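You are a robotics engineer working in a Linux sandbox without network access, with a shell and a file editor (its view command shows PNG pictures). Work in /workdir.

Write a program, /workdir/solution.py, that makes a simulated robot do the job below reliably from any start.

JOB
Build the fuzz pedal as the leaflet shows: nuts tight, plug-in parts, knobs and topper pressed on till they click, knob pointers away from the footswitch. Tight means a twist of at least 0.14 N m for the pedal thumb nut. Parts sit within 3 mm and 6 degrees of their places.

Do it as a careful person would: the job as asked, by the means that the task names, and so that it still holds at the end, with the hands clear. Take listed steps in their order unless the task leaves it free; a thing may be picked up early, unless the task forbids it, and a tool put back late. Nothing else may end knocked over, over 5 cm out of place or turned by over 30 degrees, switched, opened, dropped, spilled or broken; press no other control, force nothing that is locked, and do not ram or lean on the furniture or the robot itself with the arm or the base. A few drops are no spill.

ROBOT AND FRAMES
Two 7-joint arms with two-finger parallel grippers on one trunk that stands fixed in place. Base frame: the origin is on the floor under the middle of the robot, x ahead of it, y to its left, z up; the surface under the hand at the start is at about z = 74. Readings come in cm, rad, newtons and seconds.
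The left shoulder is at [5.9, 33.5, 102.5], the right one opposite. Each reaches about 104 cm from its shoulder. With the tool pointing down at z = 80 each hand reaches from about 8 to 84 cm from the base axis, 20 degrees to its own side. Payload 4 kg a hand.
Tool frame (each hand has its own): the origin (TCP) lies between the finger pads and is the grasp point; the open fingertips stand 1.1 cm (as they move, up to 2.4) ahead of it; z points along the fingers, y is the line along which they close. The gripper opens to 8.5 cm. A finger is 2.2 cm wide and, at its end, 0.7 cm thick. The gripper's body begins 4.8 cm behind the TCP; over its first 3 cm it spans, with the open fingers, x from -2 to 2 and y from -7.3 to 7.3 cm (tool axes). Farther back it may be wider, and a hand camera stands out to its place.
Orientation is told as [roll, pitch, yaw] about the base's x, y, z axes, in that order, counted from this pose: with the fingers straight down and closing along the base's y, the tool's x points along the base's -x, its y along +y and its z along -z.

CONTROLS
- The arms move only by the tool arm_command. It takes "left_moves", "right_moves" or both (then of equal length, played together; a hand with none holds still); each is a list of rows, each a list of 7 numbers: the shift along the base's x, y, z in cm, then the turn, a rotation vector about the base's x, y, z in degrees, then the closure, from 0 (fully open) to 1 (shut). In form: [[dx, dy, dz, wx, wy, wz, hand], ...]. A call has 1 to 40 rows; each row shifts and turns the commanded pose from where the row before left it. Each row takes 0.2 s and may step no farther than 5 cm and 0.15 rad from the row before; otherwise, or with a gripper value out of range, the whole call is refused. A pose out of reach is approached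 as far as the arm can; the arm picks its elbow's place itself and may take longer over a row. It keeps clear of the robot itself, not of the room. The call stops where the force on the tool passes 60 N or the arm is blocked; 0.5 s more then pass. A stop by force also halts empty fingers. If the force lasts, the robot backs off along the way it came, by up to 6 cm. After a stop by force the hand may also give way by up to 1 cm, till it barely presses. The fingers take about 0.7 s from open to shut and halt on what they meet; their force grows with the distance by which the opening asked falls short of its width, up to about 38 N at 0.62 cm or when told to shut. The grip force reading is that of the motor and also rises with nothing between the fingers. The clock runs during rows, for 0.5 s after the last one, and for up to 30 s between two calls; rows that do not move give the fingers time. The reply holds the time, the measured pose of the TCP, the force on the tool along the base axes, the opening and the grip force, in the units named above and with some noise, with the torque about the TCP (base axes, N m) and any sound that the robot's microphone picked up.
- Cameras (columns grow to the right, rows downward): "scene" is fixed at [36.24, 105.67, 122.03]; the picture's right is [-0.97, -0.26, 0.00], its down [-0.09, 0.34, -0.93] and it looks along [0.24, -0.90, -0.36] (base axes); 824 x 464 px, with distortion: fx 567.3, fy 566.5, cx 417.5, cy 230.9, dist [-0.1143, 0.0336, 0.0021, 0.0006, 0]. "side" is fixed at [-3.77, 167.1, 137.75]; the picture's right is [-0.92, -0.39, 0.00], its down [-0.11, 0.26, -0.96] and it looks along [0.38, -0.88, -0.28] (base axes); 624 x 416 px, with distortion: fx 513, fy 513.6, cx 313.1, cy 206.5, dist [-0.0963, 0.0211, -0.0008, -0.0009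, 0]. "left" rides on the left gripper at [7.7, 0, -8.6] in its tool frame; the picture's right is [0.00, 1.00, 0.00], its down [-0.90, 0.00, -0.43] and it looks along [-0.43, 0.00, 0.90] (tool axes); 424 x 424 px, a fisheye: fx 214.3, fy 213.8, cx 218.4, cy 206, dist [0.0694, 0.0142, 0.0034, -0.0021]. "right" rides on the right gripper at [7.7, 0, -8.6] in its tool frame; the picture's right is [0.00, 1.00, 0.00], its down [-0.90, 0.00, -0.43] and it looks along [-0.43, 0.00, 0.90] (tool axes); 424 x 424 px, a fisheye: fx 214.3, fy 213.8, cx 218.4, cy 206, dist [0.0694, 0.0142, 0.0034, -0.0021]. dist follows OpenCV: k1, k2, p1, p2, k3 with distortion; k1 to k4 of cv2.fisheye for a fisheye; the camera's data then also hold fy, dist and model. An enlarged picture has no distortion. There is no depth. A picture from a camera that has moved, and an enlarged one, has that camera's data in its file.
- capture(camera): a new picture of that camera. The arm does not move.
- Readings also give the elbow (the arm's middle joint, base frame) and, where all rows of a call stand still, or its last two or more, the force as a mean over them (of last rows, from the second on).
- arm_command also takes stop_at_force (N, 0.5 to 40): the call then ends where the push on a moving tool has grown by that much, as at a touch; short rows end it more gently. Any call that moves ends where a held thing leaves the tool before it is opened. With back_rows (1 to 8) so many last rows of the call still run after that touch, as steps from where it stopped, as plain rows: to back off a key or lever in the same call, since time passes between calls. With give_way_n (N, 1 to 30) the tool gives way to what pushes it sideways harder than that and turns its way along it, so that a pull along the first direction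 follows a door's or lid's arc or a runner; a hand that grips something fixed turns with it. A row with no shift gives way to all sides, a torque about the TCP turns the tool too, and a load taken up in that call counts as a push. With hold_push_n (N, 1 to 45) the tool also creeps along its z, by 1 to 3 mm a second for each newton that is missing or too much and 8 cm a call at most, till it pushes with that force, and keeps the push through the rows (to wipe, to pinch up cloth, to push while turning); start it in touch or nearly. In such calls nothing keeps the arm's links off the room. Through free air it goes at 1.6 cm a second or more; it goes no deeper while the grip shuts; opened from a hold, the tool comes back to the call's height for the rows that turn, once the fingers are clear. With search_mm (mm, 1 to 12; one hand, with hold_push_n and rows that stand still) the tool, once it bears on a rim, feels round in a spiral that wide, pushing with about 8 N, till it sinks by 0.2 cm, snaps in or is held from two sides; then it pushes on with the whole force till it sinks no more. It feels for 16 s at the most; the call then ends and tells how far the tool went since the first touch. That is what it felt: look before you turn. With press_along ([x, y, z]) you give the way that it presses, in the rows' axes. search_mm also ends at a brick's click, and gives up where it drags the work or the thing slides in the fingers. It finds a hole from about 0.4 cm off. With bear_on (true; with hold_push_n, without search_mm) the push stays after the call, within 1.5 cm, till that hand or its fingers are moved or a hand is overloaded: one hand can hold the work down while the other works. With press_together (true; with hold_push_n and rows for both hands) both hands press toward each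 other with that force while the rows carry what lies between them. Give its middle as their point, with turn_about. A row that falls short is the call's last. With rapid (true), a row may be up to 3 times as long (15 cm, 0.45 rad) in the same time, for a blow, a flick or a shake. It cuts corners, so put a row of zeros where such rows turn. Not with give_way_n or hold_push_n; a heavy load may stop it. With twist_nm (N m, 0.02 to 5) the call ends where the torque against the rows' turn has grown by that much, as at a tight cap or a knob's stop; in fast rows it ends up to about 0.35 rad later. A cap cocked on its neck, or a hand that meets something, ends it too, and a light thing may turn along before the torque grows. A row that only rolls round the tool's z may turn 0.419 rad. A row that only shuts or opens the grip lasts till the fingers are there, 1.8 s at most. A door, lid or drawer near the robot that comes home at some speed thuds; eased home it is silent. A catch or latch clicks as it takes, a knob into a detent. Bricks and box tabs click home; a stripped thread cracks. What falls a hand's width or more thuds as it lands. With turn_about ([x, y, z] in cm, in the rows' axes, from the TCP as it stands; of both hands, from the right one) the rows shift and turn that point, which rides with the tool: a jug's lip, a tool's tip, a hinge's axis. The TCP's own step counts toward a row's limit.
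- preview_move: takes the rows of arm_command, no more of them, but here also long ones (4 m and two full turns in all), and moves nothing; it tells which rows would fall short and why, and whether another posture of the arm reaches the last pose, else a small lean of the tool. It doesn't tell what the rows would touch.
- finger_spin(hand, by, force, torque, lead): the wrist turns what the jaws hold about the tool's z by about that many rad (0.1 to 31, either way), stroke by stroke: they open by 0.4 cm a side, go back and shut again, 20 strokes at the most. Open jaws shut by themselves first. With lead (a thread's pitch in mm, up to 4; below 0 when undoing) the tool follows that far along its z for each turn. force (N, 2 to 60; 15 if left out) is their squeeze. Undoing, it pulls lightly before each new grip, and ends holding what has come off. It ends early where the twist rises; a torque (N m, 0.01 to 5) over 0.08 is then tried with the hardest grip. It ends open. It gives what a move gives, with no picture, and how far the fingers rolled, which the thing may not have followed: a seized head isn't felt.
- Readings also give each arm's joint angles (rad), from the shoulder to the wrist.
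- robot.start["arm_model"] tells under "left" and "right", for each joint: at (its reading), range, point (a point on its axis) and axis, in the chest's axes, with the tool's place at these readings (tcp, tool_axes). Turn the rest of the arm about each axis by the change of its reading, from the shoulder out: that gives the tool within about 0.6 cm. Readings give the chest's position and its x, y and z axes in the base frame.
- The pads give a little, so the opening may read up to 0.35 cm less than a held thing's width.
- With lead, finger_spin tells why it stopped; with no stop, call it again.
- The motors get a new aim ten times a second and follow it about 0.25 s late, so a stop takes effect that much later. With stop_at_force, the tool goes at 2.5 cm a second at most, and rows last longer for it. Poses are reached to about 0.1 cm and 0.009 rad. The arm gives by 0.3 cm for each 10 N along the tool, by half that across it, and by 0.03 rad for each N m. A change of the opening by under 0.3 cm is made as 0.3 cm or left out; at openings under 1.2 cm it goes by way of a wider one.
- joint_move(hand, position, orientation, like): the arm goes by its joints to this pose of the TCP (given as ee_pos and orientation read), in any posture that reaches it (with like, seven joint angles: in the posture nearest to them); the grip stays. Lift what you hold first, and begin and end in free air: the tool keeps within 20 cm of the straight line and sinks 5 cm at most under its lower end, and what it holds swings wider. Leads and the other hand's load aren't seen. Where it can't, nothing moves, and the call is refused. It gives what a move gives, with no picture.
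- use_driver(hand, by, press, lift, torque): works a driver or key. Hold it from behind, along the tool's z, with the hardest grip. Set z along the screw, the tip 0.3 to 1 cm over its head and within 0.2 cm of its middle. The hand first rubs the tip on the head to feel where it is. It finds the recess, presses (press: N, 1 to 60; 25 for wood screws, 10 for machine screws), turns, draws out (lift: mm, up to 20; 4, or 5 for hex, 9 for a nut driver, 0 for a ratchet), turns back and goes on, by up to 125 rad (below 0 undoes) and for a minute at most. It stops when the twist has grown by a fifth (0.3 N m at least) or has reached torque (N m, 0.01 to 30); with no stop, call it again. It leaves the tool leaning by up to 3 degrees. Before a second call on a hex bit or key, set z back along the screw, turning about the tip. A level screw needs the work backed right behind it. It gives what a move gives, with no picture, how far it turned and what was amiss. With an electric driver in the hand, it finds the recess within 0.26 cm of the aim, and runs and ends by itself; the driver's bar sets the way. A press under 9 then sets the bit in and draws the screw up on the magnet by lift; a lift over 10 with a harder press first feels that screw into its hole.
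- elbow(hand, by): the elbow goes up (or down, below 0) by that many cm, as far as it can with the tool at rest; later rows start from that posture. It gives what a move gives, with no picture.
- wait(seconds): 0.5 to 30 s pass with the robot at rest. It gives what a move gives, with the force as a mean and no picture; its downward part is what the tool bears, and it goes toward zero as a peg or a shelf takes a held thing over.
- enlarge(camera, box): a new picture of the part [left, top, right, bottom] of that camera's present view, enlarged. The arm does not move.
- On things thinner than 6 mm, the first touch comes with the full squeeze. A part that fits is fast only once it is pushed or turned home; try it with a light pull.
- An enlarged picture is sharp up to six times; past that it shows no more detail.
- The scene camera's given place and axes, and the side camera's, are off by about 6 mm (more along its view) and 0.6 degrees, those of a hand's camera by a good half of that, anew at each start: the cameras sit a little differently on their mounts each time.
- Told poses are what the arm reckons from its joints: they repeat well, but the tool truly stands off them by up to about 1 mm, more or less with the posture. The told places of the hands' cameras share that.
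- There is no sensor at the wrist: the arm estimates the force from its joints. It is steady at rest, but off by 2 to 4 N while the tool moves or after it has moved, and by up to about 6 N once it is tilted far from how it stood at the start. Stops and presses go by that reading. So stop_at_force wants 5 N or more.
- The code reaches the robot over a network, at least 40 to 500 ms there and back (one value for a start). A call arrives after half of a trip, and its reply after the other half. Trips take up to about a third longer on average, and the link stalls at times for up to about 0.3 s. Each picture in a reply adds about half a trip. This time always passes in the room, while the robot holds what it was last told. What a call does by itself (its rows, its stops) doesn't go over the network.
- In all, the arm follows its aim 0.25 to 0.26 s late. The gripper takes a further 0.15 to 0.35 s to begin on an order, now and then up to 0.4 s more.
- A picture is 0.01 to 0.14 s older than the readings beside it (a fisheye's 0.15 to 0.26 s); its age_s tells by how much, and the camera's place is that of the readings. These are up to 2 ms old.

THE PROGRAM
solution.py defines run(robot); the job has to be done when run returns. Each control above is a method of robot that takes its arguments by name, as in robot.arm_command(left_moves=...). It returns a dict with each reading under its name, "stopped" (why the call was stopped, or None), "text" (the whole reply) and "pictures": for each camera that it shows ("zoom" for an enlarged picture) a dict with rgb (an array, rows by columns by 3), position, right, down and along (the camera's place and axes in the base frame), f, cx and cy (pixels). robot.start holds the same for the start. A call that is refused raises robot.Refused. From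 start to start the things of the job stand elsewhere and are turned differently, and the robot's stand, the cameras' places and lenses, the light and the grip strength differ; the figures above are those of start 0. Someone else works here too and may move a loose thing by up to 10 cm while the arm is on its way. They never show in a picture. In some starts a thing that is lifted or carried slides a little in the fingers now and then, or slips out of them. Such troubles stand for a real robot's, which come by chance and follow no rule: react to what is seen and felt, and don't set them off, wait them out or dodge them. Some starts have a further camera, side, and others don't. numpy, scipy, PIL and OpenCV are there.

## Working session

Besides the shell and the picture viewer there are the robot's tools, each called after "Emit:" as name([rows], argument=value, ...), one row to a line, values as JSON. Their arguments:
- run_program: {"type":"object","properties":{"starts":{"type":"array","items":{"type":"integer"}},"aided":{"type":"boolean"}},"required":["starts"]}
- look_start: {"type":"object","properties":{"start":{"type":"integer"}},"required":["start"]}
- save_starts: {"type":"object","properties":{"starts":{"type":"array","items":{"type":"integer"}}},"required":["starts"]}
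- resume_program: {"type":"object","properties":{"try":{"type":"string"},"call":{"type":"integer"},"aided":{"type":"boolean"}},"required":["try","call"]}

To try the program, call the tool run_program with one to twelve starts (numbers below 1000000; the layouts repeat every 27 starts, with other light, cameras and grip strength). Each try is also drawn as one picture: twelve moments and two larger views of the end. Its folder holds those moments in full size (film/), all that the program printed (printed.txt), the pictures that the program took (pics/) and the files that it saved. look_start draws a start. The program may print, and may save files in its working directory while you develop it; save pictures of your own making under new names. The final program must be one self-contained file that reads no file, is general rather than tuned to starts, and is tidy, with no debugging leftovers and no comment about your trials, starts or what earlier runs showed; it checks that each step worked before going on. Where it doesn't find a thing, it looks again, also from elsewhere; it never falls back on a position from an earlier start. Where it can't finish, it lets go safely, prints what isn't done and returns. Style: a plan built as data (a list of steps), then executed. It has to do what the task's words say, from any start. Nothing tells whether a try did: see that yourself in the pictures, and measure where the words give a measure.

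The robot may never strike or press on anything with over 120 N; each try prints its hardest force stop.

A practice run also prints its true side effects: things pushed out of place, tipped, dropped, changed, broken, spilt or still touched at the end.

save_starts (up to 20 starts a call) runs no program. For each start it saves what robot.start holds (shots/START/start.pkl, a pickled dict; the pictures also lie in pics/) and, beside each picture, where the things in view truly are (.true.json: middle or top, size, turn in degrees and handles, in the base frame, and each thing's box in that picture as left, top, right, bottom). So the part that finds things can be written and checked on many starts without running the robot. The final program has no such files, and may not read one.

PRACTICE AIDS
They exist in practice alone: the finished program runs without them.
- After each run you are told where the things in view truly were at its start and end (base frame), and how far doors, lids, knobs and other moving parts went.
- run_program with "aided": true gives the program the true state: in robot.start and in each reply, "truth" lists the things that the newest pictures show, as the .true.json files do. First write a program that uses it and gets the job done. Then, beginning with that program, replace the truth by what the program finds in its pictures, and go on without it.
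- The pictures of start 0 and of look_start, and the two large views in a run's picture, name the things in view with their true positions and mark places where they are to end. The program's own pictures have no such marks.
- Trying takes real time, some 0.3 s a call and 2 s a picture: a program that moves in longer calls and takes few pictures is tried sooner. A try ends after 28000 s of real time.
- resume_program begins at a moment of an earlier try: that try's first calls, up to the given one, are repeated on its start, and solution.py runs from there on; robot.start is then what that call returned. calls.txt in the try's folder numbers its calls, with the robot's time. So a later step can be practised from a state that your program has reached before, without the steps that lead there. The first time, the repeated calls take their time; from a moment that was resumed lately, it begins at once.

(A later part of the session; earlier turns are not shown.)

```bash
cd /workdir; cat src/p00_head.py src/p30_hands.py
```

```text
"""Builds the fuzz pedal of the leaflet with two arms and their hand cameras.

Lengths are in cm and angles in rad. A pose is a 4 x 4 matrix. A part's own z points up as it
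sits in the pedal; the pedal's own x points from the footswitch to the knobs.
"""
import itertools
from contextlib import suppress
from dataclasses import dataclass
from functools import cache, cached_property

import cv2
import numpy as np
from scipy import ndimage
from scipy.spatial.transform import Rotation

X, Y, Z = np.eye(3)
DEG = np.pi / 180


# ---------------------------------------------------------------------------- poses

def unit(v):
    v = np.asarray(v, float)
    return v / np.maximum(np.linalg.norm(v, axis=-1, keepdims=True), 1e-9)


def rot(vector):
    return cv2.Rodrigues(np.asarray(vector, float))[0]


def rotvec(matrix):
    return Rotation.from_matrix(matrix[:3, :3]).as_rotvec()


def pose(position=(0, 0, 0), axes=None):
    out = np.eye(4)
    out[:3, 3] = position
    if axes is not None:
        out[:3, :3] = axes
    return out


def inv(T):
    return pose(-T[:3, :3].T @ T[:3, 3], T[:3, :3].T)


def at(T, points):
    return np.asarray(points, float) @ T[:3, :3].T + T[:3, 3]


def shifted(T, shift):
    return pose(T[:3, 3] + shift, T[:3, :3])


def turned(T, vector, about):
    R = rot(vector)
    return pose(about + R @ (T[:3, 3] - about), R @ T[:3, :3])


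def angle(a, b):
    return float(np.arccos(np.clip(unit(a) @ unit(b), -1, 1)))


def turn_between(a, b):
    """The shortest turn that takes direction a to direction b, as a rotation vector."""
    axis = np.cross(a, b)
    if np.linalg.norm(axis) < 1e-8:
        axis = np.cross(a, X if abs(unit(a)[0]) < 0.9 else Y)
    return unit(axis) * angle(a, b)


def heading(yaw):
    return np.array([np.cos(yaw), np.sin(yaw), 0.0])


def yaw_of(v):
    return float(np.arctan2(v[1], v[0]))


def wrap(a):
    return (a + np.pi) % (2 * np.pi) - np.pi


def flat(v):
    return np.array([v[0], v[1], 0.0])


def level(T):
    return pose(T[:3, 3], rot(turn_between(T[:3, 2], Z)) @ T[:3, :3])


def gap(a, b):
    return float(np.linalg.norm(a[:3, 3] - b[:3, 3]))


def swivel(a, b):
    return float(np.linalg.norm(rotvec(inv(a) @ b)))

# ---------------------------------------------------------------------------- arms and cameras

TOOL_DOWN = np.diag([-1.0, 1.0, -1.0])
MOUNT = pose([7.69, 0, -8.59], np.stack([Y, unit([-0.9027, 0, -0.4303]), unit([-0.4303, 0, 0.9027])], 1))
UPPER_ARM, FOREARM, WRIST_TO_TCP = 42.1, 31.4, 31.0
FULL_STRETCH = 72.6
CARRY_LEVEL = 88.0
EASY_POSTURE = [0, 0.3, 0, 1.8, 0, 1.0, 0]


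class Trouble(Exception):
    """A step did not go as it should."""


class OutOfReach(Trouble):
    """An arm cannot get where it would have to be."""


class Rig:
    """The robot and its latest readings."""

    def __init__(self, robot):
        self.robot, self.readings, self.sounds = robot, dict(robot.start), ""
        self.hands = [Hand(self, "left"), Hand(self, "right")]

    def call(self, control, **arguments):
        try:
            reply = getattr(self.robot, control)(**arguments)
        except self.robot.Refused as refusal:
            raise Trouble(f"{control} was refused: {refusal}") from None
        self.readings.update(reply)
        self.sounds += reply["text"].partition("heard:")[2].partition("\n")[0]
        return reply

    def heard(self, *sounds):
        return any(sound in self.sounds for sound in sounds)


class Hand:
    def __init__(self, rig, name):
        self.rig, self.name = rig, name
        self.side = 1 if name == "left" else -1
        self.shoulder = np.add(rig.readings["arm_model"][name]["point"][1], rig.readings["chest position"])
        self.lens = rig.readings["pictures"][name]
        self.mount, self.aim, self.closure, self.load = MOUNT, self.pose, 0.0, None
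        self.home = pose(self.shoulder + [40, 12 * self.side, -2], tool_axes(0, 10 * DEG))

    def reading(self, what):
        return np.array(self.rig.readings[f"{self.name}_{what}"], float)

    @property
    def pose(self):
        return pose(self.reading("ee_pos"), Rotation.from_euler("xyz", self.reading("orientation")).as_matrix() @ TOOL_DOWN)

    @property
    def opening(self):
        return float(self.reading("opening"))

    @property
    def burdened(self):
        return self.load is not None and self.load.kind in PLATES

    @property
    def wound_up(self):
        """Whether the elbow has swung far out or the wrist has come round the other way."""
        joints = self.reading("joint angles")
        return abs(joints[2]) > 1.7 or joints[5] < -0.8 or abs(joints[6]) > 2.9

    # The arm, taken with its elbow up.

    def forearm(self, position, pointing):
        """The forearm's axes (up, across, along) and the distance from shoulder to wrist."""
        span = position - WRIST_TO_TCP * pointing - self.shoulder
        stretch, out = np.linalg.norm(span), unit(span)
        dip = np.arccos(np.clip((FOREARM ** 2 + stretch ** 2 - UPPER_ARM ** 2) / (2 * FOREARM * stretch), -1, 1))
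        up = unit(Z - out[2] * out)
        along, up = np.cos(dip) * out - np.sin(dip) * up, np.sin(dip) * out + np.cos(dip) * up
        return np.stack([up, np.cross(along, up), along], 1), stretch

    def untwisted(self, position, pointing):
        axes = self.forearm(position, pointing)[0]
        return rot(turn_between(axes[:, 2], pointing)) @ axes

    def twist(self, T):
        """The tool's roll against the forearm: 0 with the camera on top."""
        return yaw_of(self.untwisted(T[:3, 3], T[:3, 2]).T @ T[:3, 0])

    def strain(self, T):
        """How near a pose is to the ends of the arm's range: 0 when easy, infinite when beyond."""
        axes, stretch = self.forearm(T[:3, 3], T[:3, 2])
        up, across, along = T[:3, 2] @ axes
        bend, twist = np.arccos(np.clip(along, -1, 1)), self.twist(T)
        last_joint = twist + np.arctan(across / (-up + 1e-9)) * min(1, bend / 0.5)
        excess = np.array([(stretch - 69) / (FULL_STRETCH - 69), (38 - stretch) / 8, (bend - 1.7) / 0.25,
                           (max(abs(twist), abs(last_joint)) - 2.0) / 0.75])
        if excess.max() > 1:
            return np.inf
        return float((np.maximum(excess, 0) ** 2).sum() + max(0, 1 - bend / 0.3) * 0.5)

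    def within_easy_turn(self, T):
        """Whether the tool can simply turn from where it is to a pose nearby."""
        return swivel(self.aim, T) < 25 * DEG and angle(T[:3, 2], -Z) < STEEPEST + 7 * DEG

    def sweep(self, start, end, twist):
        """Poses from start to end, one a row, that never roll the wrist past its stop."""
        swing, target = turn_between(start[:3, 2], end[:3, 2]), self.twist(end)

        def between(s):
            position = start[:3, 3] + s * (end[:3, 3] - start[:3, 3])
            axes = self.untwisted(position, rot(s * swing) @ start[:3, 2])
            return pose(position, axes @ rot((twist + s * (target - twist)) * Z))

        count = max(1, int(np.ceil(max(gap(start, end) / 4.5, np.linalg.norm(swing) / 0.14))))
        while True:
            poses = [start] + [between((k + 1) / count) for k in range(count)]
            worst = max(swivel(a, b) for a, b in zip(poses, poses[1:])) / 0.145
            if worst <= 1:
                return poses[1:]
            count = max(count + 1, int(count * worst))

    def present_twist(self):
        joints = self.reading("joint angles")
        felt, twist = self.side * (joints[4] + joints[6]), self.twist(self.aim)
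        return twist + 2 * np.pi * round((felt - twist) / (2 * np.pi))

    def overhead(self, T):
        """The pose at carrying height above T, drawn in toward the shoulder if the arm is too short."""
        T = shifted(T, max(0.0, CARRY_LEVEL + 2 * self.burdened - T[2, 3]) * Z)
        while self.forearm(T[:3, 3], T[:3, 2])[1] > FULL_STRETCH:
            T = shifted(T, 0.3 * unit(flat(self.shoulder + WRIST_TO_TCP * T[:3, 2] - T[:3, 3])))
        return T

    # Commands.

    def follow(self, poses, rest=0, **options):
        """Sends the tool through the poses and tells why it was stopped, if it was."""
        poses = list(poses) + [poses[-1] if poses else self.aim] * rest
        for first in range(0, len(poses), 40):
            rows, start = [], self.aim
            for before, T in zip([start] + poses[first:], poses[first:first + 40]):
                turn = rotvec(T[:3, :3] @ before[:3, :3].T) / DEG
                rows.append([*map(float, T[:3, 3] - before[:3, 3]), *map(float, turn), self.closure])
            reply = self.rig.call("arm_command", **{f"{self.name}_moves": rows}, **options)
            self.aim, stopped = T, reply["stopped"]
            if "out of reach" in reply["text"]:
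                self.aim = self.pose
                raise OutOfReach(f"the {self.name} arm cannot follow")
            if stopped and "row's line" in stopped or not stopped and "hold_push_n" in options:
                way = unit(options.get("press_along", T[:3, 3] - start[:3, 3]))
                self.aim = shifted(T, way * (way @ (self.pose[:3, 3] - T[:3, 3])))
            elif stopped:
                self.aim = self.pose
            still = rest > 1 and not options and first + 40 >= len(poses)
            if gap(self.aim, self.pose) > (0.35 if still else 1.5) or swivel(self.aim, self.pose) > (0.025 if still else 0.1):
                self.aim = self.pose
            if stopped:
                return stopped
        return None

    def slide(self, T, step=2.5, rest=0, **options):
        """Goes straight to a pose nearby."""
        return self.follow(straight(self.aim, T, step), rest, **options)

    def travel(self, T, rest=3):
        """Goes up to carrying height, across and down to a pose, with the other hand out of the way."""
        for other in self.rig.hands:
            if other is not self and gap(other.aim, other.home) > 1:
                other.go_over(other.home)
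        self.go_over(T, rest)

    def go_over(self, T, rest=0):
        with suppress(OutOfReach):
            self.cross_to(T, rest)
            if self.load or not self.wound_up:
                return
        self.unwind()
        self.cross_to(T, rest)

    def unwind(self):
        """Goes home and takes up an easy posture there."""
        with suppress(OutOfReach):
            self.slide(self.overhead(self.aim))
        with suppress(OutOfReach):
            self.follow(self.sweep(self.aim, self.home, self.present_twist()))
        angles = Rotation.from_matrix(self.home[:3, :3] @ TOOL_DOWN).as_euler("xyz")
        with suppress(Trouble):
            self.rig.call("joint_move", hand=self.name, position=self.home[:3, 3].tolist(), orientation=angles.tolist(), like=EASY_POSTURE)
        self.aim = self.pose

    def cross_to(self, T, rest):
        start, end = self.overhead(self.aim), self.overhead(T)
        poses = straight(start, end, 2.5) if self.burdened else self.sweep(start, end, self.present_twist())
        if self.load and not self.burdened:
            start, *poses = self.load.lowered([start] + poses, self.aim[2, 3], T[2, 3])
            end = poses[-1]
        if gap(self.aim, start) > 0.1:
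            poses = straight(self.aim, start, 3.5) + [start] + poses
        if gap(end, T) > 0.1:
            poses = poses + [end] + straight(end, T, 3)
        stopped = self.follow(poses, rest)
        if stopped:
            raise Trouble(f"the {self.name} hand was stopped on its way: {stopped}")

    def drag(self, T):
        """Draws what the fingers hold over the mat, making up for how far the arm lags behind under the load."""
        if self.slide(T, 0.5, rest=2, stop_at_force=28):
            return
        lag = flat(T[:3, 3] - self.pose[:3, 3])
        if not self.follow([shifted(self.aim, share * lag) for share in (0.3, 0.6, 1, 1, 1, 1, 0.5, 0, 0)]):
            self.aim = T

    def viewpoint(self, target, eye):
        """A tool pose that has the camera at eye, or as near it as the arm gets, and shows the target."""
        azimuth = yaw_of(eye - self.shoulder)
        for back in np.arange(0, 40, 1.5):
            place = eye - back * heading(azimuth)
            for tilt in np.array([15, 20, 25, 30, 35, 40]) * DEG:
                axes = tool_axes(azimuth, tilt)
                T = pose(place - axes @ self.mount[:3, 3], axes)
                if self.strain(T) < 0.7 and angle(target - place, T[:3, 2]) < 46 * DEG:
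                    return T
        raise OutOfReach(f"the {self.name} hand cannot look at {np.round(target, 1)}")

    def set_opening(self, width, now=True):
        self.closure = float(np.clip(1 - width / FULL_OPENING, 0, 1))
        if now:
            self.follow([self.aim])

    def calibrate(self):
        """Finds how the camera really sits on its mount from where it sees the finger pads."""
        toward = unit(MOUNT[:3, 3])
        for shift in (0 * X, -12 * X, 10 * X - 12 * self.side * Y):
            self.go_over(shifted(self.home, shift))
            views = []
            for width in (1.8, FULL_OPENING):
                self.set_opening(width)
                self.follow([], 2)
                tip, half = tip_of(self.opening), self.opening / 2 + 1
                view = self.look(at(self.pose, list(itertools.product((-1.1, 1.1), (-half, half), (tip, tip - 3.8)))), 0.5)
                view.camera, view.screens = MOUNT, []
                views.append(view)
            pads = [pad_marks(view.opening) for view in views]
            depths = [pose(d * toward) for d in np.arange(-1.4, 1.4, 0.08)]
            start = scan(views, pads, depths, lattice(1.1, 0, 0.04) @ rot(turn_between(Z, toward)).T, 0.05)[0][1]
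            fits = [fit(views, pads, shifted(start, d * Z), 0.12, (0.5, 0.5, 0.5, 0.012, 0.012, 0.012), np.eye(4))
                    for d in np.arange(-0.6, 0.61, 0.15)]
            result = max(fits, key=lambda each: each.score)
            if result.score > 0.7:
                self.mount = inv(result.pose) @ MOUNT
                return
        raise Trouble(f"the {self.name} camera does not show the finger pads clearly")

    def look(self, points, margin=0.0):
        """An enlarged picture of the given places."""
        tool = self.pose
        camera = tool @ self.mount
        p = at(inv(camera), np.atleast_2d(points))
        p = np.concatenate([p + margin * d for d in (X, -X, Y, -Y)])
        off_axis = np.maximum(np.hypot(p[:, 0], p[:, 1]), 1e-6)
        theta = np.arctan2(off_axis, p[:, 2])
        bent = theta * np.polyval([*self.lens["dist"][::-1], 1], theta ** 2)
        uv = p[:, :2] * (self.lens["f"] * bent / off_axis)[:, None] + [self.lens["cx"], self.lens["cy"]]
        size = len(self.lens["rgb"])
        half = np.clip(np.ptp(uv, axis=0).max() / 2, size / 12, size / 2.6)
        middle = np.clip((uv.min(0) + uv.max(0)) / 2, half, size - half)
        box = [round(float(v)) for v in (*(middle - half), *(middle + half))]
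        picture = self.rig.call("enlarge", camera=self.name, box=box)["pictures"]["zoom"]
        return View(picture, camera, tool, self.opening)


def straight(start, end, step):
    shift, turn = end[:3, 3] - start[:3, 3], rotvec(end[:3, :3] @ start[:3, :3].T)
    count = max(1, int(np.ceil(max(np.linalg.norm(shift) / step, np.linalg.norm(turn) / 0.1))))
    return [pose(start[:3, 3] + s * shift, rot(s * turn) @ start[:3, :3]) for s in np.arange(1, count + 1) / count]


def tool_axes(azimuth, tilt):
    """The tool leaning by tilt, its fingers pointing along azimuth, the camera on top."""
    return rot((azimuth + np.pi) * Z) @ rot(tilt * Y) @ TOOL_DOWN
```

```bash
cd /workdir; cat src/p40_bench.py
```

```text
# ---------------------------------------------------------------------------- what is where

TABLE_GUESS = 74.0
NEAR_TILES = [(59, 42), (80, 42), (80, 21), (59, 21), (59, 0), (80, 0), (59, -42), (80, -42), (80, -21), (59, -21)]
WIDER_SEARCH = [([], 0.5), ([(98, -35)], 0.5), ([], 0.2), ([(80, -60), (59, -60), (98, 35), (80, 60), (59, 60)], 0.2), ([], 0.1)]
LIKELY, SURE = 0.48, 0.57


@dataclass(eq=False)
class Thing:
    """A part or fixture. aligned is false while a knob's pointer or the module's pins have not been seen."""
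    kind: Kind
    pose: np.ndarray
    aligned: bool = True
    score: float = 1.0

    @property
    def sure(self):
        return self.score > SURE

    @property
    def place(self):
        return self.pose[:3, 3]


@dataclass(eq=False)
class Spot:
    """A place in a survey picture that may hold a small part, with the share of each colour there."""
    strength: float
    place: np.ndarray
    eye: np.ndarray
    colours: dict
    doubtful: bool

    def promise(self, kinds):
        share = max(sum(self.colours[colour] for colour in kind.colours) if kind.colours else 1 for kind in kinds)
        return self.strength * min(1, 0.4 + 4 * share)


class Bench:
    """Keeps track of the parts, the pedal and whatever else is in the way, and looks for them."""

    def __init__(self, rig):
        self.rig = rig
        self.mat = Thing(MAT, pose([0, 0, TABLE_GUESS + MAT_THICKNESS]))
        self.pedal, self.built, self.astray = None, [(BASE, np.eye(4))], False
        self.loose, self.fixtures, self.tiles, self.examined = [], [], [], []
        self.ready, self.familiar, self.clutter = {}, [], np.zeros(EXTENT, np.float32)

    @property
    def in_pedal(self):
        return [] if self.pedal is None else [Thing(kind, self.pedal @ seat) for kind, seat in self.built]

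    @property
    def things(self):
        return self.loose + self.fixtures + self.in_pedal

    @property
    def table(self):
        return self.mat.place[2] - MAT_THICKNESS

    def floor(self, place):
        """About how high a small part lies at a place: on the topmost plate there, else on the mat or the table."""
        levels = [self.table + 0.8]
        for thing in self.things:
            if thing.kind in SLABS and (abs(at(inv(thing.pose), place)[:2]) < PLATES[thing.kind][0]).all():
                levels.append(thing.place[2] + SLABS[thing.kind])
        return max(levels)

    def heights(self, things):
        """A map of how high the given things, the mat and the clutter stand on the bench."""
        chart = np.full(EXTENT, self.table, np.float32)
        solids = [at(thing.pose, corners) for thing in things + [self.mat]
                  for corners in thing.kind.shape.corners + PRONGS.get(thing.kind, [])]
        for corners in sorted(solids, key=lambda points: points[:, 2].max()):
            paint(chart, corners, float(corners[:, 2].max()))
        return np.maximum(chart, self.clutter + np.float32(self.table))

    # Pictures.

    def nearer_hand(self, place):
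        return min(self.rig.hands, key=lambda hand: np.linalg.norm(hand.shoulder - place))

    def picture(self, hand, points, margin, ignore=()):
        """An enlarged picture of some places that knows which things stand before them."""
        view, points = hand.look(points, margin), np.atleast_2d(points)
        probes = points if len(points) > 1 else points + lattice(margin, 0, margin / 3)
        if hand.load:
            view.screens.append((hand.load.kind.shape, view.tool @ hand.load.held))
        for thing in self.things:
            back = inv(thing.pose)
            if thing not in ignore and thing.kind not in ignore and thing.kind is not RESTS:
                if thing.kind.shape.hides(at(back, probes), at(back, view.eye), 0).any():
                    view.screens.append((thing.kind.shape, thing.pose))
        return view

    def pictures(self, hand, points, margin, eyes, ignore=()):
        """Pictures from several sides; the eyes are counted outward, leftward and upward from the places."""
        middle = np.atleast_2d(points).mean(0)
        outward = rot(yaw_of(middle - hand.shoulder) * Z)
        views = []
        for eye in eyes:
            hand.travel(hand.viewpoint(middle, middle + outward @ eye))
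            views.append(self.picture(hand, points, margin, ignore))
        return views

    # The whole bench.

    def photograph(self, middles):
        for middle in middles:
            place = np.array([*middle, self.mat.place[2] + 0.2])
            hand = self.rig.hands[0 if middle[1] >= 0 else 1]
            hand.travel(hand.viewpoint(place, place + [-2, 0, 32]))
            self.tiles.append(Tile(hand.look(place + lattice(12.5, 0, 12.5)), middle, place[2]))

    def survey(self):
        """Looks over the bench and finds the mat, the pedal and the big parts."""
        self.tiles, self.examined = [], []
        self.photograph(NEAR_TILES)
        masks, first = colour_masks(mosaic(self.tiles)[0]), self.pedal is None
        if first:
            self.mat.pose, self.fixtures = find_mat(self.tiles, masks, self.mat.place[2]).pose, []
        about_mat = paint(np.zeros(EXTENT, np.uint8), at(self.mat.pose, lattice(1, 0, 1) * [19, 50, 0]), 1) > 0
        *covered, topmost = (kind for kind, _ in self.built if kind in PLATES)
        self.loose = [thing for thing in self.loose if thing.kind not in PLATES]
        for kind in PLATES:
            if kind not in covered and (first or kind is not HOLDER):
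                T = self.find_big(kind, masks[kind.colours[0]] & about_mat, PLATES[BASE if kind is topmost else kind][1])
                if T is not None and kind is topmost:
                    self.pedal, self.astray = level(T) if first else nearest_alike(kind, level(T), self.pedal), False
                elif T is not None:
                    (self.fixtures if kind is HOLDER else self.loose).append(Thing(kind, T))
                    self.ready.setdefault(kind, shifted(T, 0.15 * Z))
                    if first and kind in (BOARD, FACE):
                        self.fixtures.append(Thing(RESTS, level(shifted(T, (self.mat.place[2] - T[2, 3]) * Z))))
        if self.astray or self.pedal is None:
            raise Trouble("the pedal is not to be seen")

    def find_big(self, kind, mask, height):
        """The pose of a big part of the mask's colour, or None; it is looked at closely unless it lies as usual."""
        cover, T = best_patch(mask, PLATES[kind][0], np.arange(-90, 90, 5) * DEG, kind is FRAME)
        T = shifted(T, (self.mat.place[2] + height) * Z)
        found = find_plate([tile.view for tile in self.tiles], kind, T)
        if found.score < 0.55 and cover > 0.2 and kind not in (BASE, HOLDER):
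            middle = np.array([*T[:2, 3], self.mat.place[2] + 2])
            views = self.pictures(self.nearer_hand(middle), middle, 13, [(-3, 8, 30), (-3, -8, 30), (5, 0, 30)], list(PLATES))
            found = max(found, find_tipped_plate(views, kind, T, middle), key=lambda result: result.score)
        return found.pose if found.score > 0.4 else None

    def strangers(self):
        """The map of what is neither mat nor table nor a known thing."""
        rgb, source = mosaic(self.tiles)
        masks = colour_masks(rgb)
        strange = (source >= 0) & ~(masks["wood"] | masks["gold"])
        for number, tile in enumerate(self.tiles):
            strange[tile.window] &= ~(tile.cover(self.things, 0.6) & (source[tile.window] == number))
        strange = paint(strange.astype(np.uint8), at(self.mat.pose, lattice(1, 0, 1) * [16.5, 38.5, 0]), 0)
        strange[:cells(self.mat.place - (MAT_HALF[0] + 2) * X)[0]] = 0
        return strange

    def map_clutter(self):
        """Takes whatever is strange to rise steeply from its rim."""
        strange = cv2.morphologyEx(self.strangers(), cv2.MORPH_OPEN, disc(0.15))
        strange = ndimage.binary_fill_holes(cv2.morphologyEx(strange, cv2.MORPH_CLOSE, disc(0.5))).astype(np.uint8)
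        depth = cv2.distanceTransform(strange, cv2.DIST_L2, 3) * CELL
        self.clutter = np.where(strange, 0.8 + 2.5 * depth, 0).astype(np.float32)

    def spots(self, on_plates):
        """Places that may hold a small part; familiar ones, and those on other things or off the table, count for less."""
        known = [fittings(t) if on_plates and t.kind in SLABS else t for t in self.things if t.kind is not RESTS or not on_plates]
        strange = ndimage.binary_fill_holes(cv2.dilate(self.strangers(), disc(0.4)))
        pieces, _ = ndimage.label(strange)
        long = np.array([False] + [max(s.stop - s.start for s in box) * CELL > 7 for box in ndimage.find_objects(pieces)])[pieces]
        broad = long & (cv2.morphologyEx(strange.astype(np.uint8), cv2.MORPH_OPEN, disc(2.6)) > 0)
        found = []
        for tile in self.tiles:
            for strength, place in tile.spots(known):
                beyond = np.linalg.norm(place - tile.middle) - min(np.linalg.norm(place - t.middle) for t in self.tiles)
                on_mat = at(inv(self.mat.pose), place)[:2]
                corner, off_table = np.linalg.norm(abs(on_mat) - MAT_HALF) < 1.3, on_mat[0] < -MAT_HALF[0] - 4.5
                doubt = 4 if broad[cells(place)] or off_table else 1.6 if corner or long[cells(place)] else 1
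                if any(np.linalg.norm(place - other) < 0.7 for other in self.familiar):
                    doubt = max(doubt, 3)
                around = colour_masks(tile.view.sample(tile.view.pixels(place + lattice(0.6, 0, 0.1)), tile.view.rgb))
                found.append(Spot(strength / doubt / (1 + beyond / 15), place, tile.view.eye,
                                  {colour: mask.mean() for colour, mask in around.items()}, doubt > 1))
        return found

    # Small parts.

    def examine(self, place, kinds=SMALL_KINDS, hand=None, height=None, doubt=0.0):
        """Looks closely at a place from three sides and notes the small part that lies there, if any."""
        place = np.array([*place[:2], height or self.floor(place) + 0.5])
        eyes = [(-3, 7, 21), (-3, -7, 21), (6, 0, 21)]
        views = self.pictures(hand or self.nearer_hand(place), place, 2.8, eyes, ignore=SMALL_KINDS)
        fits = recognise(views, place, kinds)
        if not fits or fits[0][1].score - doubt < LIKELY or not self.has_room(*fits[0]):
            return None
        kind, result = fits[0]
        thing = Thing(kind, self.at_rest(views, kind, result.pose), score=result.score - doubt)
        if kind is MODULE:
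            thing.aligned = hint_share(views, kind, thing.pose) > 0.55
        if kind in KNOBS:
            turn = pointer_of(views, thing.pose)
            thing.aligned = turn is not None and thing.pose[2, 2] > 0.95
            thing.pose = thing.pose @ pose(axes=rot((turn or 0) * Z))
        self.loose = [t for t in self.loose if t.kind in PLATES or gap(t.pose, thing.pose) > 0.9] + [thing]
        return thing

    def has_room(self, kind, result):
        """Whether a loose part can be as fitted: not sunk into a plate, nor afloat, nor where a part is built in."""
        T, points = result.pose, at(result.pose, kind.hull)
        afloat = (points[:, 2] - self.heights(self.things)[cells(points)]).min() > 0.6 and result.score < 0.7
        sunk = T[2, 3] < self.floor(T[:3, 3]) - 0.5
        return not afloat and not sunk and all(t.kind in PLATES or gap(t.pose, T) > 0.9 for t in self.in_pedal)

    def at_rest(self, views, kind, T):
        """Sets a fitted part square on the mat or the table if it is nearly so."""
        upward = T[2, :3]
        axis = int(abs(upward).argmax())
        ideal = np.sign(upward[axis]) * np.eye(3)[axis]
        if kind.round and abs(upward[2]) < 0.7:
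            ideal = unit(flat(upward))
        if angle(upward, ideal) > (8 if kind.round else 5) * DEG:
            return T
        square = T @ pose(axes=rot(turn_between(ideal, upward)))
        lowest = at(square, kind.shape.skin)[:, 2].min()
        supports = [z for z in (self.table, self.table + MAT_THICKNESS, self.floor(T[:3, 3])) if abs(z - lowest) < 0.3]
        square = shifted(square, (supports[0] - lowest if supports else 0) * Z)
        return fit(views, kind.shape, square, 0.1, (0.3, 0.3, 0.001, 0.0001, 0.0001, 0.1)).pose

    def lacking(self, wanted, kinds=SMALL_KINDS, surely=False):
        found = [thing.kind for thing in self.loose if thing.sure or not surely]
        return [kind for kind in kinds if wanted.count(kind) > found.count(kind)]

    def search(self, wanted, least, on_plates):
        """Examines the spots of at least the given promise till no wanted small part is lacking."""
        spots, misses = self.spots(on_plates), 0
        while (lacking := self.lacking(wanted, surely=True)) and spots and misses < 8:
            spot = max(spots, key=lambda each: each.promise(lacking))
            if spot.promise(lacking) < least:
                break
            spots.remove(spot)
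            explained = any(t.kind.shape.hides(at(inv(t.pose), [spot.place]), at(inv(t.pose), spot.eye), 0.4)[0]
                            for t in self.loose if t.kind not in PLATES)
            if not explained and all(np.linalg.norm(spot.place - other) > 1.5 for other in self.examined):
                found = None
                with suppress(OutOfReach):
                    found = self.examine(spot.place, doubt=0.06 * spot.doubtful)
                if not found or np.linalg.norm(flat(found.place - spot.place)) > 0.5:
                    self.examined.append(spot.place)
                misses += not (found and found.sure)
        return not lacking

    def take_stock(self, wanted):
        """Finds the parts that are wanted, looking farther out if need be."""
        begun = self.pedal is not None
        self.survey()
        for middles, least in WIDER_SEARCH:
            self.photograph(middles)
            if self.search(wanted, least, on_plates=begun):
                break
        for thing in [thing for thing in self.loose if not thing.sure]:
            if sum(t.kind is thing.kind and t.score > thing.score for t in self.loose) >= wanted.count(thing.kind):
                self.loose.remove(thing)
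        if not self.familiar and not self.lacking(wanted):
            self.familiar = [spot.place for spot in self.spots(on_plates=True)]
        self.map_clutter()


def fittings(thing):
    """What stands on a plate, and the plate's rim and holes."""
    (x, y), top = PLATES[thing.kind][0], SLABS[thing.kind]
    solids = [solid for solid in thing.kind.shape.solid if solid.skin(99)[:, 2].max() > top + 0.01]
    solids += [Cone(mark.radius, top - 0.1, top, mark.middle[:2]) for mark in thing.kind.shape.drawn if isinstance(mark, Ring)]
    solids += [Box((a * x, a * (x - 0.1)), (b * y, b * (y - 0.1)), (top - 0.1, top)) for a in (-1, 1) for b in (-1, 1)]
    return Thing(Kind("fittings", Shape(bulk=solids), ()), thing.pose)


def nearest_alike(kind, T, reference, pointer=False):
    """Of the poses in which a part looks the same as in T, the one turned least from the reference.

    A knob counts as round unless its pointer matters.
    """
    alike = [T] + [T @ pose(axes=rot(np.pi * axis)) for axis in kind.same]
    if kind.round and not (pointer and kind in KNOBS):
        alike = [pose(A[:3, 3], rot(turn_between(reference[:3, 2], A[:3, 2])) @ reference[:3, :3]) for A in alike]
    return max(alike, key=lambda A: np.trace(A[:3, :3].T @ reference[:3, :3]))
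```

```bash
cd /workdir; cat src/p50_grasps.py
```

```text
# ---------------------------------------------------------------------------- how to hold a part

AZIMUTHS = np.arange(24) * 15 * DEG
TILTS = np.arange(-55, 56, 5) * DEG
STEEPEST = 58 * DEG
CLEARANCE = 0.08
HOVER = 4.0

# A transistor that stands on its head is set down at such a slope that it topples onto its side.
TOPPLING = 0.5

# Where the middle of a grip may lie on the pad: across it, and inward from its tip.
ON_PAD = np.array(list(itertools.product(np.arange(-6, 7) * 0.15, np.arange(-4, 8) * 0.15)))


@dataclass(eq=False)
class Grip:
    """A way to pinch a part, in its own axes: the patch is where the pads may touch, around the middle."""
    middle: np.ndarray
    jaw: np.ndarray
    width: float
    patch: np.ndarray
    size: float
    cost: float = 0.0
    rough: bool = False


def flat_grip(middle, jaw, width, first, second, cost=0.0):
    """A grip on two flat faces that reach as far as the vectors first and second."""
    steps = np.linspace(-0.9, 0.9, 9)
    patch = np.array([a * first + b * second for a in steps for b in steps])
    size = 2.4 * np.sqrt(np.linalg.norm(first) * np.linalg.norm(second))
    return Grip(np.array(middle, float), jaw, width, patch, size, cost)


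def grips(kind, T):
    """The ways to pinch a part that lies in the pose T."""
    if kind.round:
        width, low, high = BARRELS[kind]
        line, upward = np.linspace(low - high, high - low, 21)[:, None] / 2 * Z, T[2, :3]
        if abs(upward[2]) > 0.995:
            jaws = [unit(flat(heading(azimuth) @ T[:3, :3])) for azimuth in AZIMUTHS[:12]]
        else:
            jaws = [rot(roll * DEG * Z) @ unit(np.cross(Z, upward)) for roll in (0, -15, 15, -30, 30)]
        found = [Grip((low + high) / 2 * Z, jaw, width, line, high - low) for jaw in jaws]
        ends = kind.hull[:, 2]
        return found + [flat_grip((ends.max() + ends.min()) / 2 * Z, Z, np.ptp(ends), 0.3 * width * X, 0.3 * width * Y, 1.0)]
    if kind is MODULE:
        return [flat_grip(0 * Z, Y, 2.2, 0.6 * X, 0.65 * Z), flat_grip(0 * Z, X, 1.2, 1.1 * Y, 0.65 * Z),
                flat_grip(-0.25 * Z, Z, 1.8, 0.8 * Y, 0.2 * X, 1.0)]
    if kind is BATTERY:
        return [flat_grip(0 * Z, Y, 4.8, 1.3 * X, 0.85 * Z), flat_grip(0 * Z, X, 2.6, 1.3 * Y, 0.85 * Z),
                flat_grip(0 * Z, Z, 1.7, 1.3 * Y, 1.3 * X)]
    if kind is BOARD:
        return [flat_grip((*FOOTSWITCH, BOARD_TOP + 0.9), Y, 1.8, 0.9 * X, 0.9 * Z)]
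    if kind is FRAME:
        return [flat_grip((x, y, 3.2), Y, 0.25, 1.0 * X, 0.8 * Z, abs(x) / 8) for x in (-4, -3, 0, 3, 4) for y in (-6.375, 6.375)]
    return [flat_grip((0.5, 0, FACE_TOP + 2.05), rot(roll * DEG * Y) @ X, 0.7, 0.9 * Y, rot(roll * DEG * Y) @ (0.8 * Z), abs(roll) / 40)
            for roll in (0, -10, 10, -20, 20, -30, 30)]


def rough_grips(kind, T):
    """Level pinches from all sides, for a part that is hemmed in; it turns as the fingers shut."""
    found, points = [], kind.hull
    for azimuth in AZIMUTHS[:12]:
        jaw, across = heading(azimuth) @ T[:3, :3], heading(azimuth + np.pi / 2) @ T[:3, :3]
        middle = jaw * ((points @ jaw).max() + (points @ jaw).min()) / 2
        found.append(flat_grip(middle, jaw, np.ptp(points @ jaw), 0.4 * across, 0.4 * T[2, :3], 3.0))
        found[-1].rough = True
    return found


def pad_places(width):
    return np.stack([ON_PAD[:, 0], 0 * ON_PAD[:, 0], tip_of(width) - ON_PAD[:, 1]], 1)


def looseness(grip, held_axes):
    """For each place on the pad, a cost for how little of the grip's patch the pad covers."""
    patch = grip.patch @ held_axes.T
    inside = np.minimum(PAD_HALF - 0.05 - abs(patch[:, 0] + ON_PAD[:, :1]), ON_PAD[:, 1:] - patch[:, 2])
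    shares = np.array([(inside > 0).mean(1), np.clip(inside / 0.3, 0, 1).mean(1)])
    touched, covered = grip.size * (shares if np.ptp(grip.patch[:, :2]) == 0 else np.sqrt(shares))
    cost = 8 * np.maximum(0, 1 - covered / min(grip.size, 2.4)) ** 2 + 0.5 * ON_PAD[:, 0] ** 2 + grip.cost
    return np.where(touched > 0.42, cost, np.inf)


@cache
def gripper_points(width, opening, shut_too):
    """Points on the fingers as they shut from opening to width, and points on the rest of the gripper."""
    boxes, reach = gripper_boxes(opening), tip_of(width) - tip_of(opening)
    tips = [boxes[k].skin(0.3) + reach * Z for k in (7, 8, 12, 13)] + [gripper_boxes(width)[k].skin(0.3) for k in (7, 12) if shut_too]
    rest = [box.skin(1.1 if box.ends[0, 2] > -14 else 2.5) for k, box in enumerate(boxes) if k not in (7, 8, 12, 13)]
    return np.concatenate(tips), np.concatenate(rest)


@dataclass
class Move:
    """A part's way from one pose to another in one grasp; held is its pose in the tool's frame."""
    cost: float
    hand: Hand
    grip: Grip
    held: np.ndarray
    opening: float
    target: np.ndarray


class Planner:
    """Chooses the hand, the grasp and, if one grasp will not do, a place to set the part down in between."""

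    def __init__(self, bench, thing, obstacles=None):
        self.bench, self.thing, self.kind = bench, thing, thing.kind
        if obstacles is None:
            obstacles = [t for t in bench.things if t is not thing] + (self.bulk_of(thing) if self.kind in PLATES else [])
        self.chart = bench.heights(obstacles)
        self.charts = [cv2.dilate(self.chart, disc(margin)).ravel() for margin in (0.1, 0.3, 0.8)]
        self.sites = {}

    @staticmethod
    def bulk_of(thing):
        """A big part as an obstacle to the fingers that take it; they may reach under the face plate's handle."""
        solids = [s for s in thing.kind.shape.solid if thing.kind is not FACE or not isinstance(s, Box) or s.ends[0, 2] < FACE_TOP]
        return [Thing(Kind("bulk", Shape(bulk=solids), ()), thing.pose)]

    def room(self, points, axes, origins, chart):
        """For each origin of the tool, how far the lowest of the points stays over a chart."""
        points = points @ axes.T
        points = points[points[:, 2] < self.bench.table + 14 - origins[:, 2].min()]
        if not len(points):
            return np.full(len(origins), 9.0)
        index = (np.round(points[:, :2] / CELL).astype(np.int32) @ [EXTENT[1], 1])[:, None] + np.ravel_multi_index(cells(origins), EXTENT)
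        return (points[:, 2:].astype(np.float32) - chart.take(index, mode="clip")).min(0) + origins[:, 2]

    def site(self, middle, axes, width, opening):
        """For each hand and place on the pad, the cost of having the tool there with the given axes."""
        key = (np.round(middle, 1).tobytes(), np.round(axes * 50).astype(int).tobytes(), width, opening)
        if key not in self.sites:
            self.sites[key] = None
            tool = pose(middle - axes @ [0, 0, tip_of(width)], axes)
            strains = np.array([max(hand.strain(shifted(tool, z * Z)) for z in (0, HOVER)) for hand in self.bench.rig.hands])
            if strains.min() < np.inf:
                origins = middle - pad_places(width) @ axes.T
                tips, rest = gripper_points(width, opening, self.kind not in PLATES)
                tight, wide = (self.room(tips, axes, origins, chart) for chart in self.charts[:2])
                body = np.repeat(self.room(rest, axes, origins[1::3], self.charts[2]), 3)
                cost = 1.5 * (wide < CLEARANCE) + 4 * np.maximum(0, 0.2 - tight) + np.maximum(0, 1.2 - body)
                cost = np.where((tight > CLEARANCE) & (body > 0.3), cost + (angle(axes[:, 2], -Z) / STEEPEST) ** 2, np.inf)
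                if cost.min() < np.inf:
                    self.sites[key] = 1.5 * strains[:, None] + cost
        return self.sites[key]

    def picks(self, T, ways=None):
        """The grasps of the part in the pose T: grip, the part's axes in the tool, opening, costs."""
        found = []
        for grip in ways or grips(self.kind, T):
            for sign, tilt in itertools.product((1, -1), TILTS):
                jaw = sign * T[:3, :3] @ grip.jaw
                ahead = unit(jaw[2] * jaw - Z)
                axes = np.stack([np.cross(jaw, ahead), jaw, ahead], 1) @ rot(-tilt * Y)
                if abs(jaw[2]) > 0.55 or -axes[2, 2] < np.cos(STEEPEST):
                    continue
                for spare, worry in ((1.0, 0.0), (0.6, 1.0)):
                    opening = max(grip.width + spare, 1.25)
                    costs = self.site(at(T, grip.middle), axes, grip.width, opening)
                    if costs is not None:
                        costs = costs + looseness(grip, axes.T @ T[:3, :3]) + worry + 3 * abs(jaw[2]) * (self.kind is not FACE)
                        if costs.min() < np.inf:
                            found.append((grip, axes.T @ T[:3, :3], opening, costs))
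        return sorted(found, key=lambda pick: pick[3].min())

    def transfer(self, picks, targets, leaning=None):
        """The cheapest move that takes one of the picks to one of the target poses, or None.

        leaning gives the cost of the tool's axes at the target.
        """
        best, turns = None, np.array([T[:3, :3] for T in targets])
        for grip, held_axes, opening, pick_costs in picks:
            if best and pick_costs.min() >= best.cost:
                break
            tools = turns @ held_axes.T
            for k in np.flatnonzero((-tools[:, 2, 2] > np.cos(STEEPEST)) & (abs(tools[:, 2, 1]) < 0.55)):
                extra = leaning(tools[k]) if leaning else 0.0
                if extra + pick_costs.min() >= (best.cost if best else np.inf):
                    continue
                costs = self.site(at(targets[k], grip.middle), tools[k], grip.width, max(grip.width + 0.6, 1.25))
                if costs is not None:
                    costs = costs + pick_costs + extra
                    hand, place = np.unravel_index(costs.argmin(), costs.shape)
                    if costs.min() < (best.cost if best else np.inf):
                        held = pose(pad_places(grip.width)[place] - held_axes @ grip.middle, held_axes)
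                        best = Move(float(costs.min()), self.bench.rig.hands[hand], grip, held, opening, targets[k])
        return best

    def free_spots(self, keep_out=None):
        """For each hand, the handiest place on the mat with room around it."""
        blocked = abs(self.chart - self.bench.mat.place[2]) > 0.1
        room = cv2.distanceTransform((~blocked).astype(np.uint8), cv2.DIST_L2, 3) * CELL
        if keep_out is not None:
            room[keep_out] = 0
        places = np.argwhere(room[::5, ::5] > self.kind.shape.radius + 1.2) * 5
        points = np.column_stack([places * CELL + CORNER, np.full(len(places), self.bench.mat.place[2])])
        spots = []
        for hand in self.bench.rig.hands if len(places) else []:
            distance = np.linalg.norm(flat(hand.shoulder) - points * [1, 1, 0], axis=1)
            worth = np.minimum(room[tuple(places.T)], 5.5) - 0.2 * abs(distance - 54) - 0.01 * np.linalg.norm(points - self.thing.place, axis=1)
            spots.append(points[worth.argmax()])
        return spots

    def resting(self, spot, upward):
        """The poses, one for each azimuth, of the part on a spot with the given direction of its own upward."""
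        axes = rot(turn_between(upward, Z))
        height = 0.15 - (self.kind.shape.skin @ axes.T)[:, 2].min()
        return [pose(spot + height * Z, rot(azimuth * Z) @ axes) for azimuth in AZIMUTHS]

    def sides(self, picks):
        """The directions in the part that may point up when it is set down."""
        if not self.kind.round:
            return [X, -X] if self.kind is MODULE else [Z, -Z]
        across = [unit(flat(self.thing.pose[2, :3]))] * bool(abs(self.thing.pose[2, 2]) < 0.95)
        for grip, held_axes, _, _ in picks:
            side = -unit(flat(held_axes[2]))
            if abs(grip.jaw[2]) < 0.5 and abs(held_axes[2, 2]) < 0.77 and len(across) < 3 and all(side @ other < 0.8 for other in across):
                across.append(side)
        if self.kind is TRANSISTOR:
            return across + [unit(side - TOPPLING * Z) for side in across if self.thing.pose[2, 2] < -0.7]
        return [Z] + [-Z] * bool(self.kind.same) + across

    def route(self, seats, leaning, keep_out=None):
        """The next move toward one of the seats, and whether it ends there."""
        picks = self.picks(self.thing.pose)
        direct = self.transfer(picks, seats, leaning) if self.thing.aligned and seats else None
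        if direct and direct.cost < 7 or self.kind in PLATES:
            return direct, True
        best, best_cost, spots = direct, direct.cost if direct else np.inf, self.free_spots(keep_out)
        for spot, upward in itertools.product(spots, self.sides(picks)):
            poses = self.resting(spot, upward)
            all_alike = self.kind.round and self.kind not in KNOBS and abs(upward[2]) > 0.99
            for targets in [poses] if all_alike else [[T] for T in poses]:
                move = self.transfer(picks, targets)
                if move and 3 + 0.6 * move.cost < best_cost:
                    cost = 2 + 0.6 * move.cost + self.onward(move.target, spot, seats, leaning)
                    if cost < best_cost:
                        best, best_cost = move, cost
        if best is None:
            picks = self.picks(self.thing.pose, rough_grips(self.kind, self.thing.pose))
            places = [T for spot in spots for T in self.resting(spot, self.thing.pose[2, :3])]
            return self.transfer(picks, places) if places else None, False
        return best, best is direct

    def onward(self, T, spot, seats, leaning):
        """Roughly what it costs to get the part from a pose between moves to its seat."""
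        T = shifted(T, -0.15 * Z)
        upright = self.kind.round and abs(T[2, 2]) > 0.99
        if not seats or upright and not self.thing.aligned:
            return 1.0 if upright else 3.0
        picks = self.picks(T, None if upright else grips(self.kind, T)[:1 if self.kind.round else 2])
        move = self.transfer(picks, seats, leaning) if self.kind not in KNOBS or upright else None
        if move or upright:
            return move.cost if move else 12.0
        if self.kind in PRONGS:
            return 15.0
        move = self.transfer(picks, self.resting(spot, Z))
        return 4 + 0.6 * move.cost if move else np.inf


def seat_poses(kind, T):
    """The poses in which a part counts as being in the pose T."""
    alike = [T] + [T @ pose(axes=rot(np.pi * axis)) for axis in kind.same]
    if kind.round and kind not in KNOBS:
        alike = [pose(A[:3, 3], rot(azimuth * Z) @ np.diag([1, 1, 1] if A[2, 2] > 0 else [1, -1, -1])) for A in alike for azimuth in AZIMUTHS]
    return alike


def in_good_view(axes):
    """The cost of the tool's axes at a seat: the camera should look down on it."""
    return 2 * max(0.0, 0.25 - axes[2, 0]) + 10 * max(0.0, -0.2 - axes[2, 0])


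def straight_down(axes):
    return 0.0 if -axes[2, 2] > 0.9995 else np.inf
```

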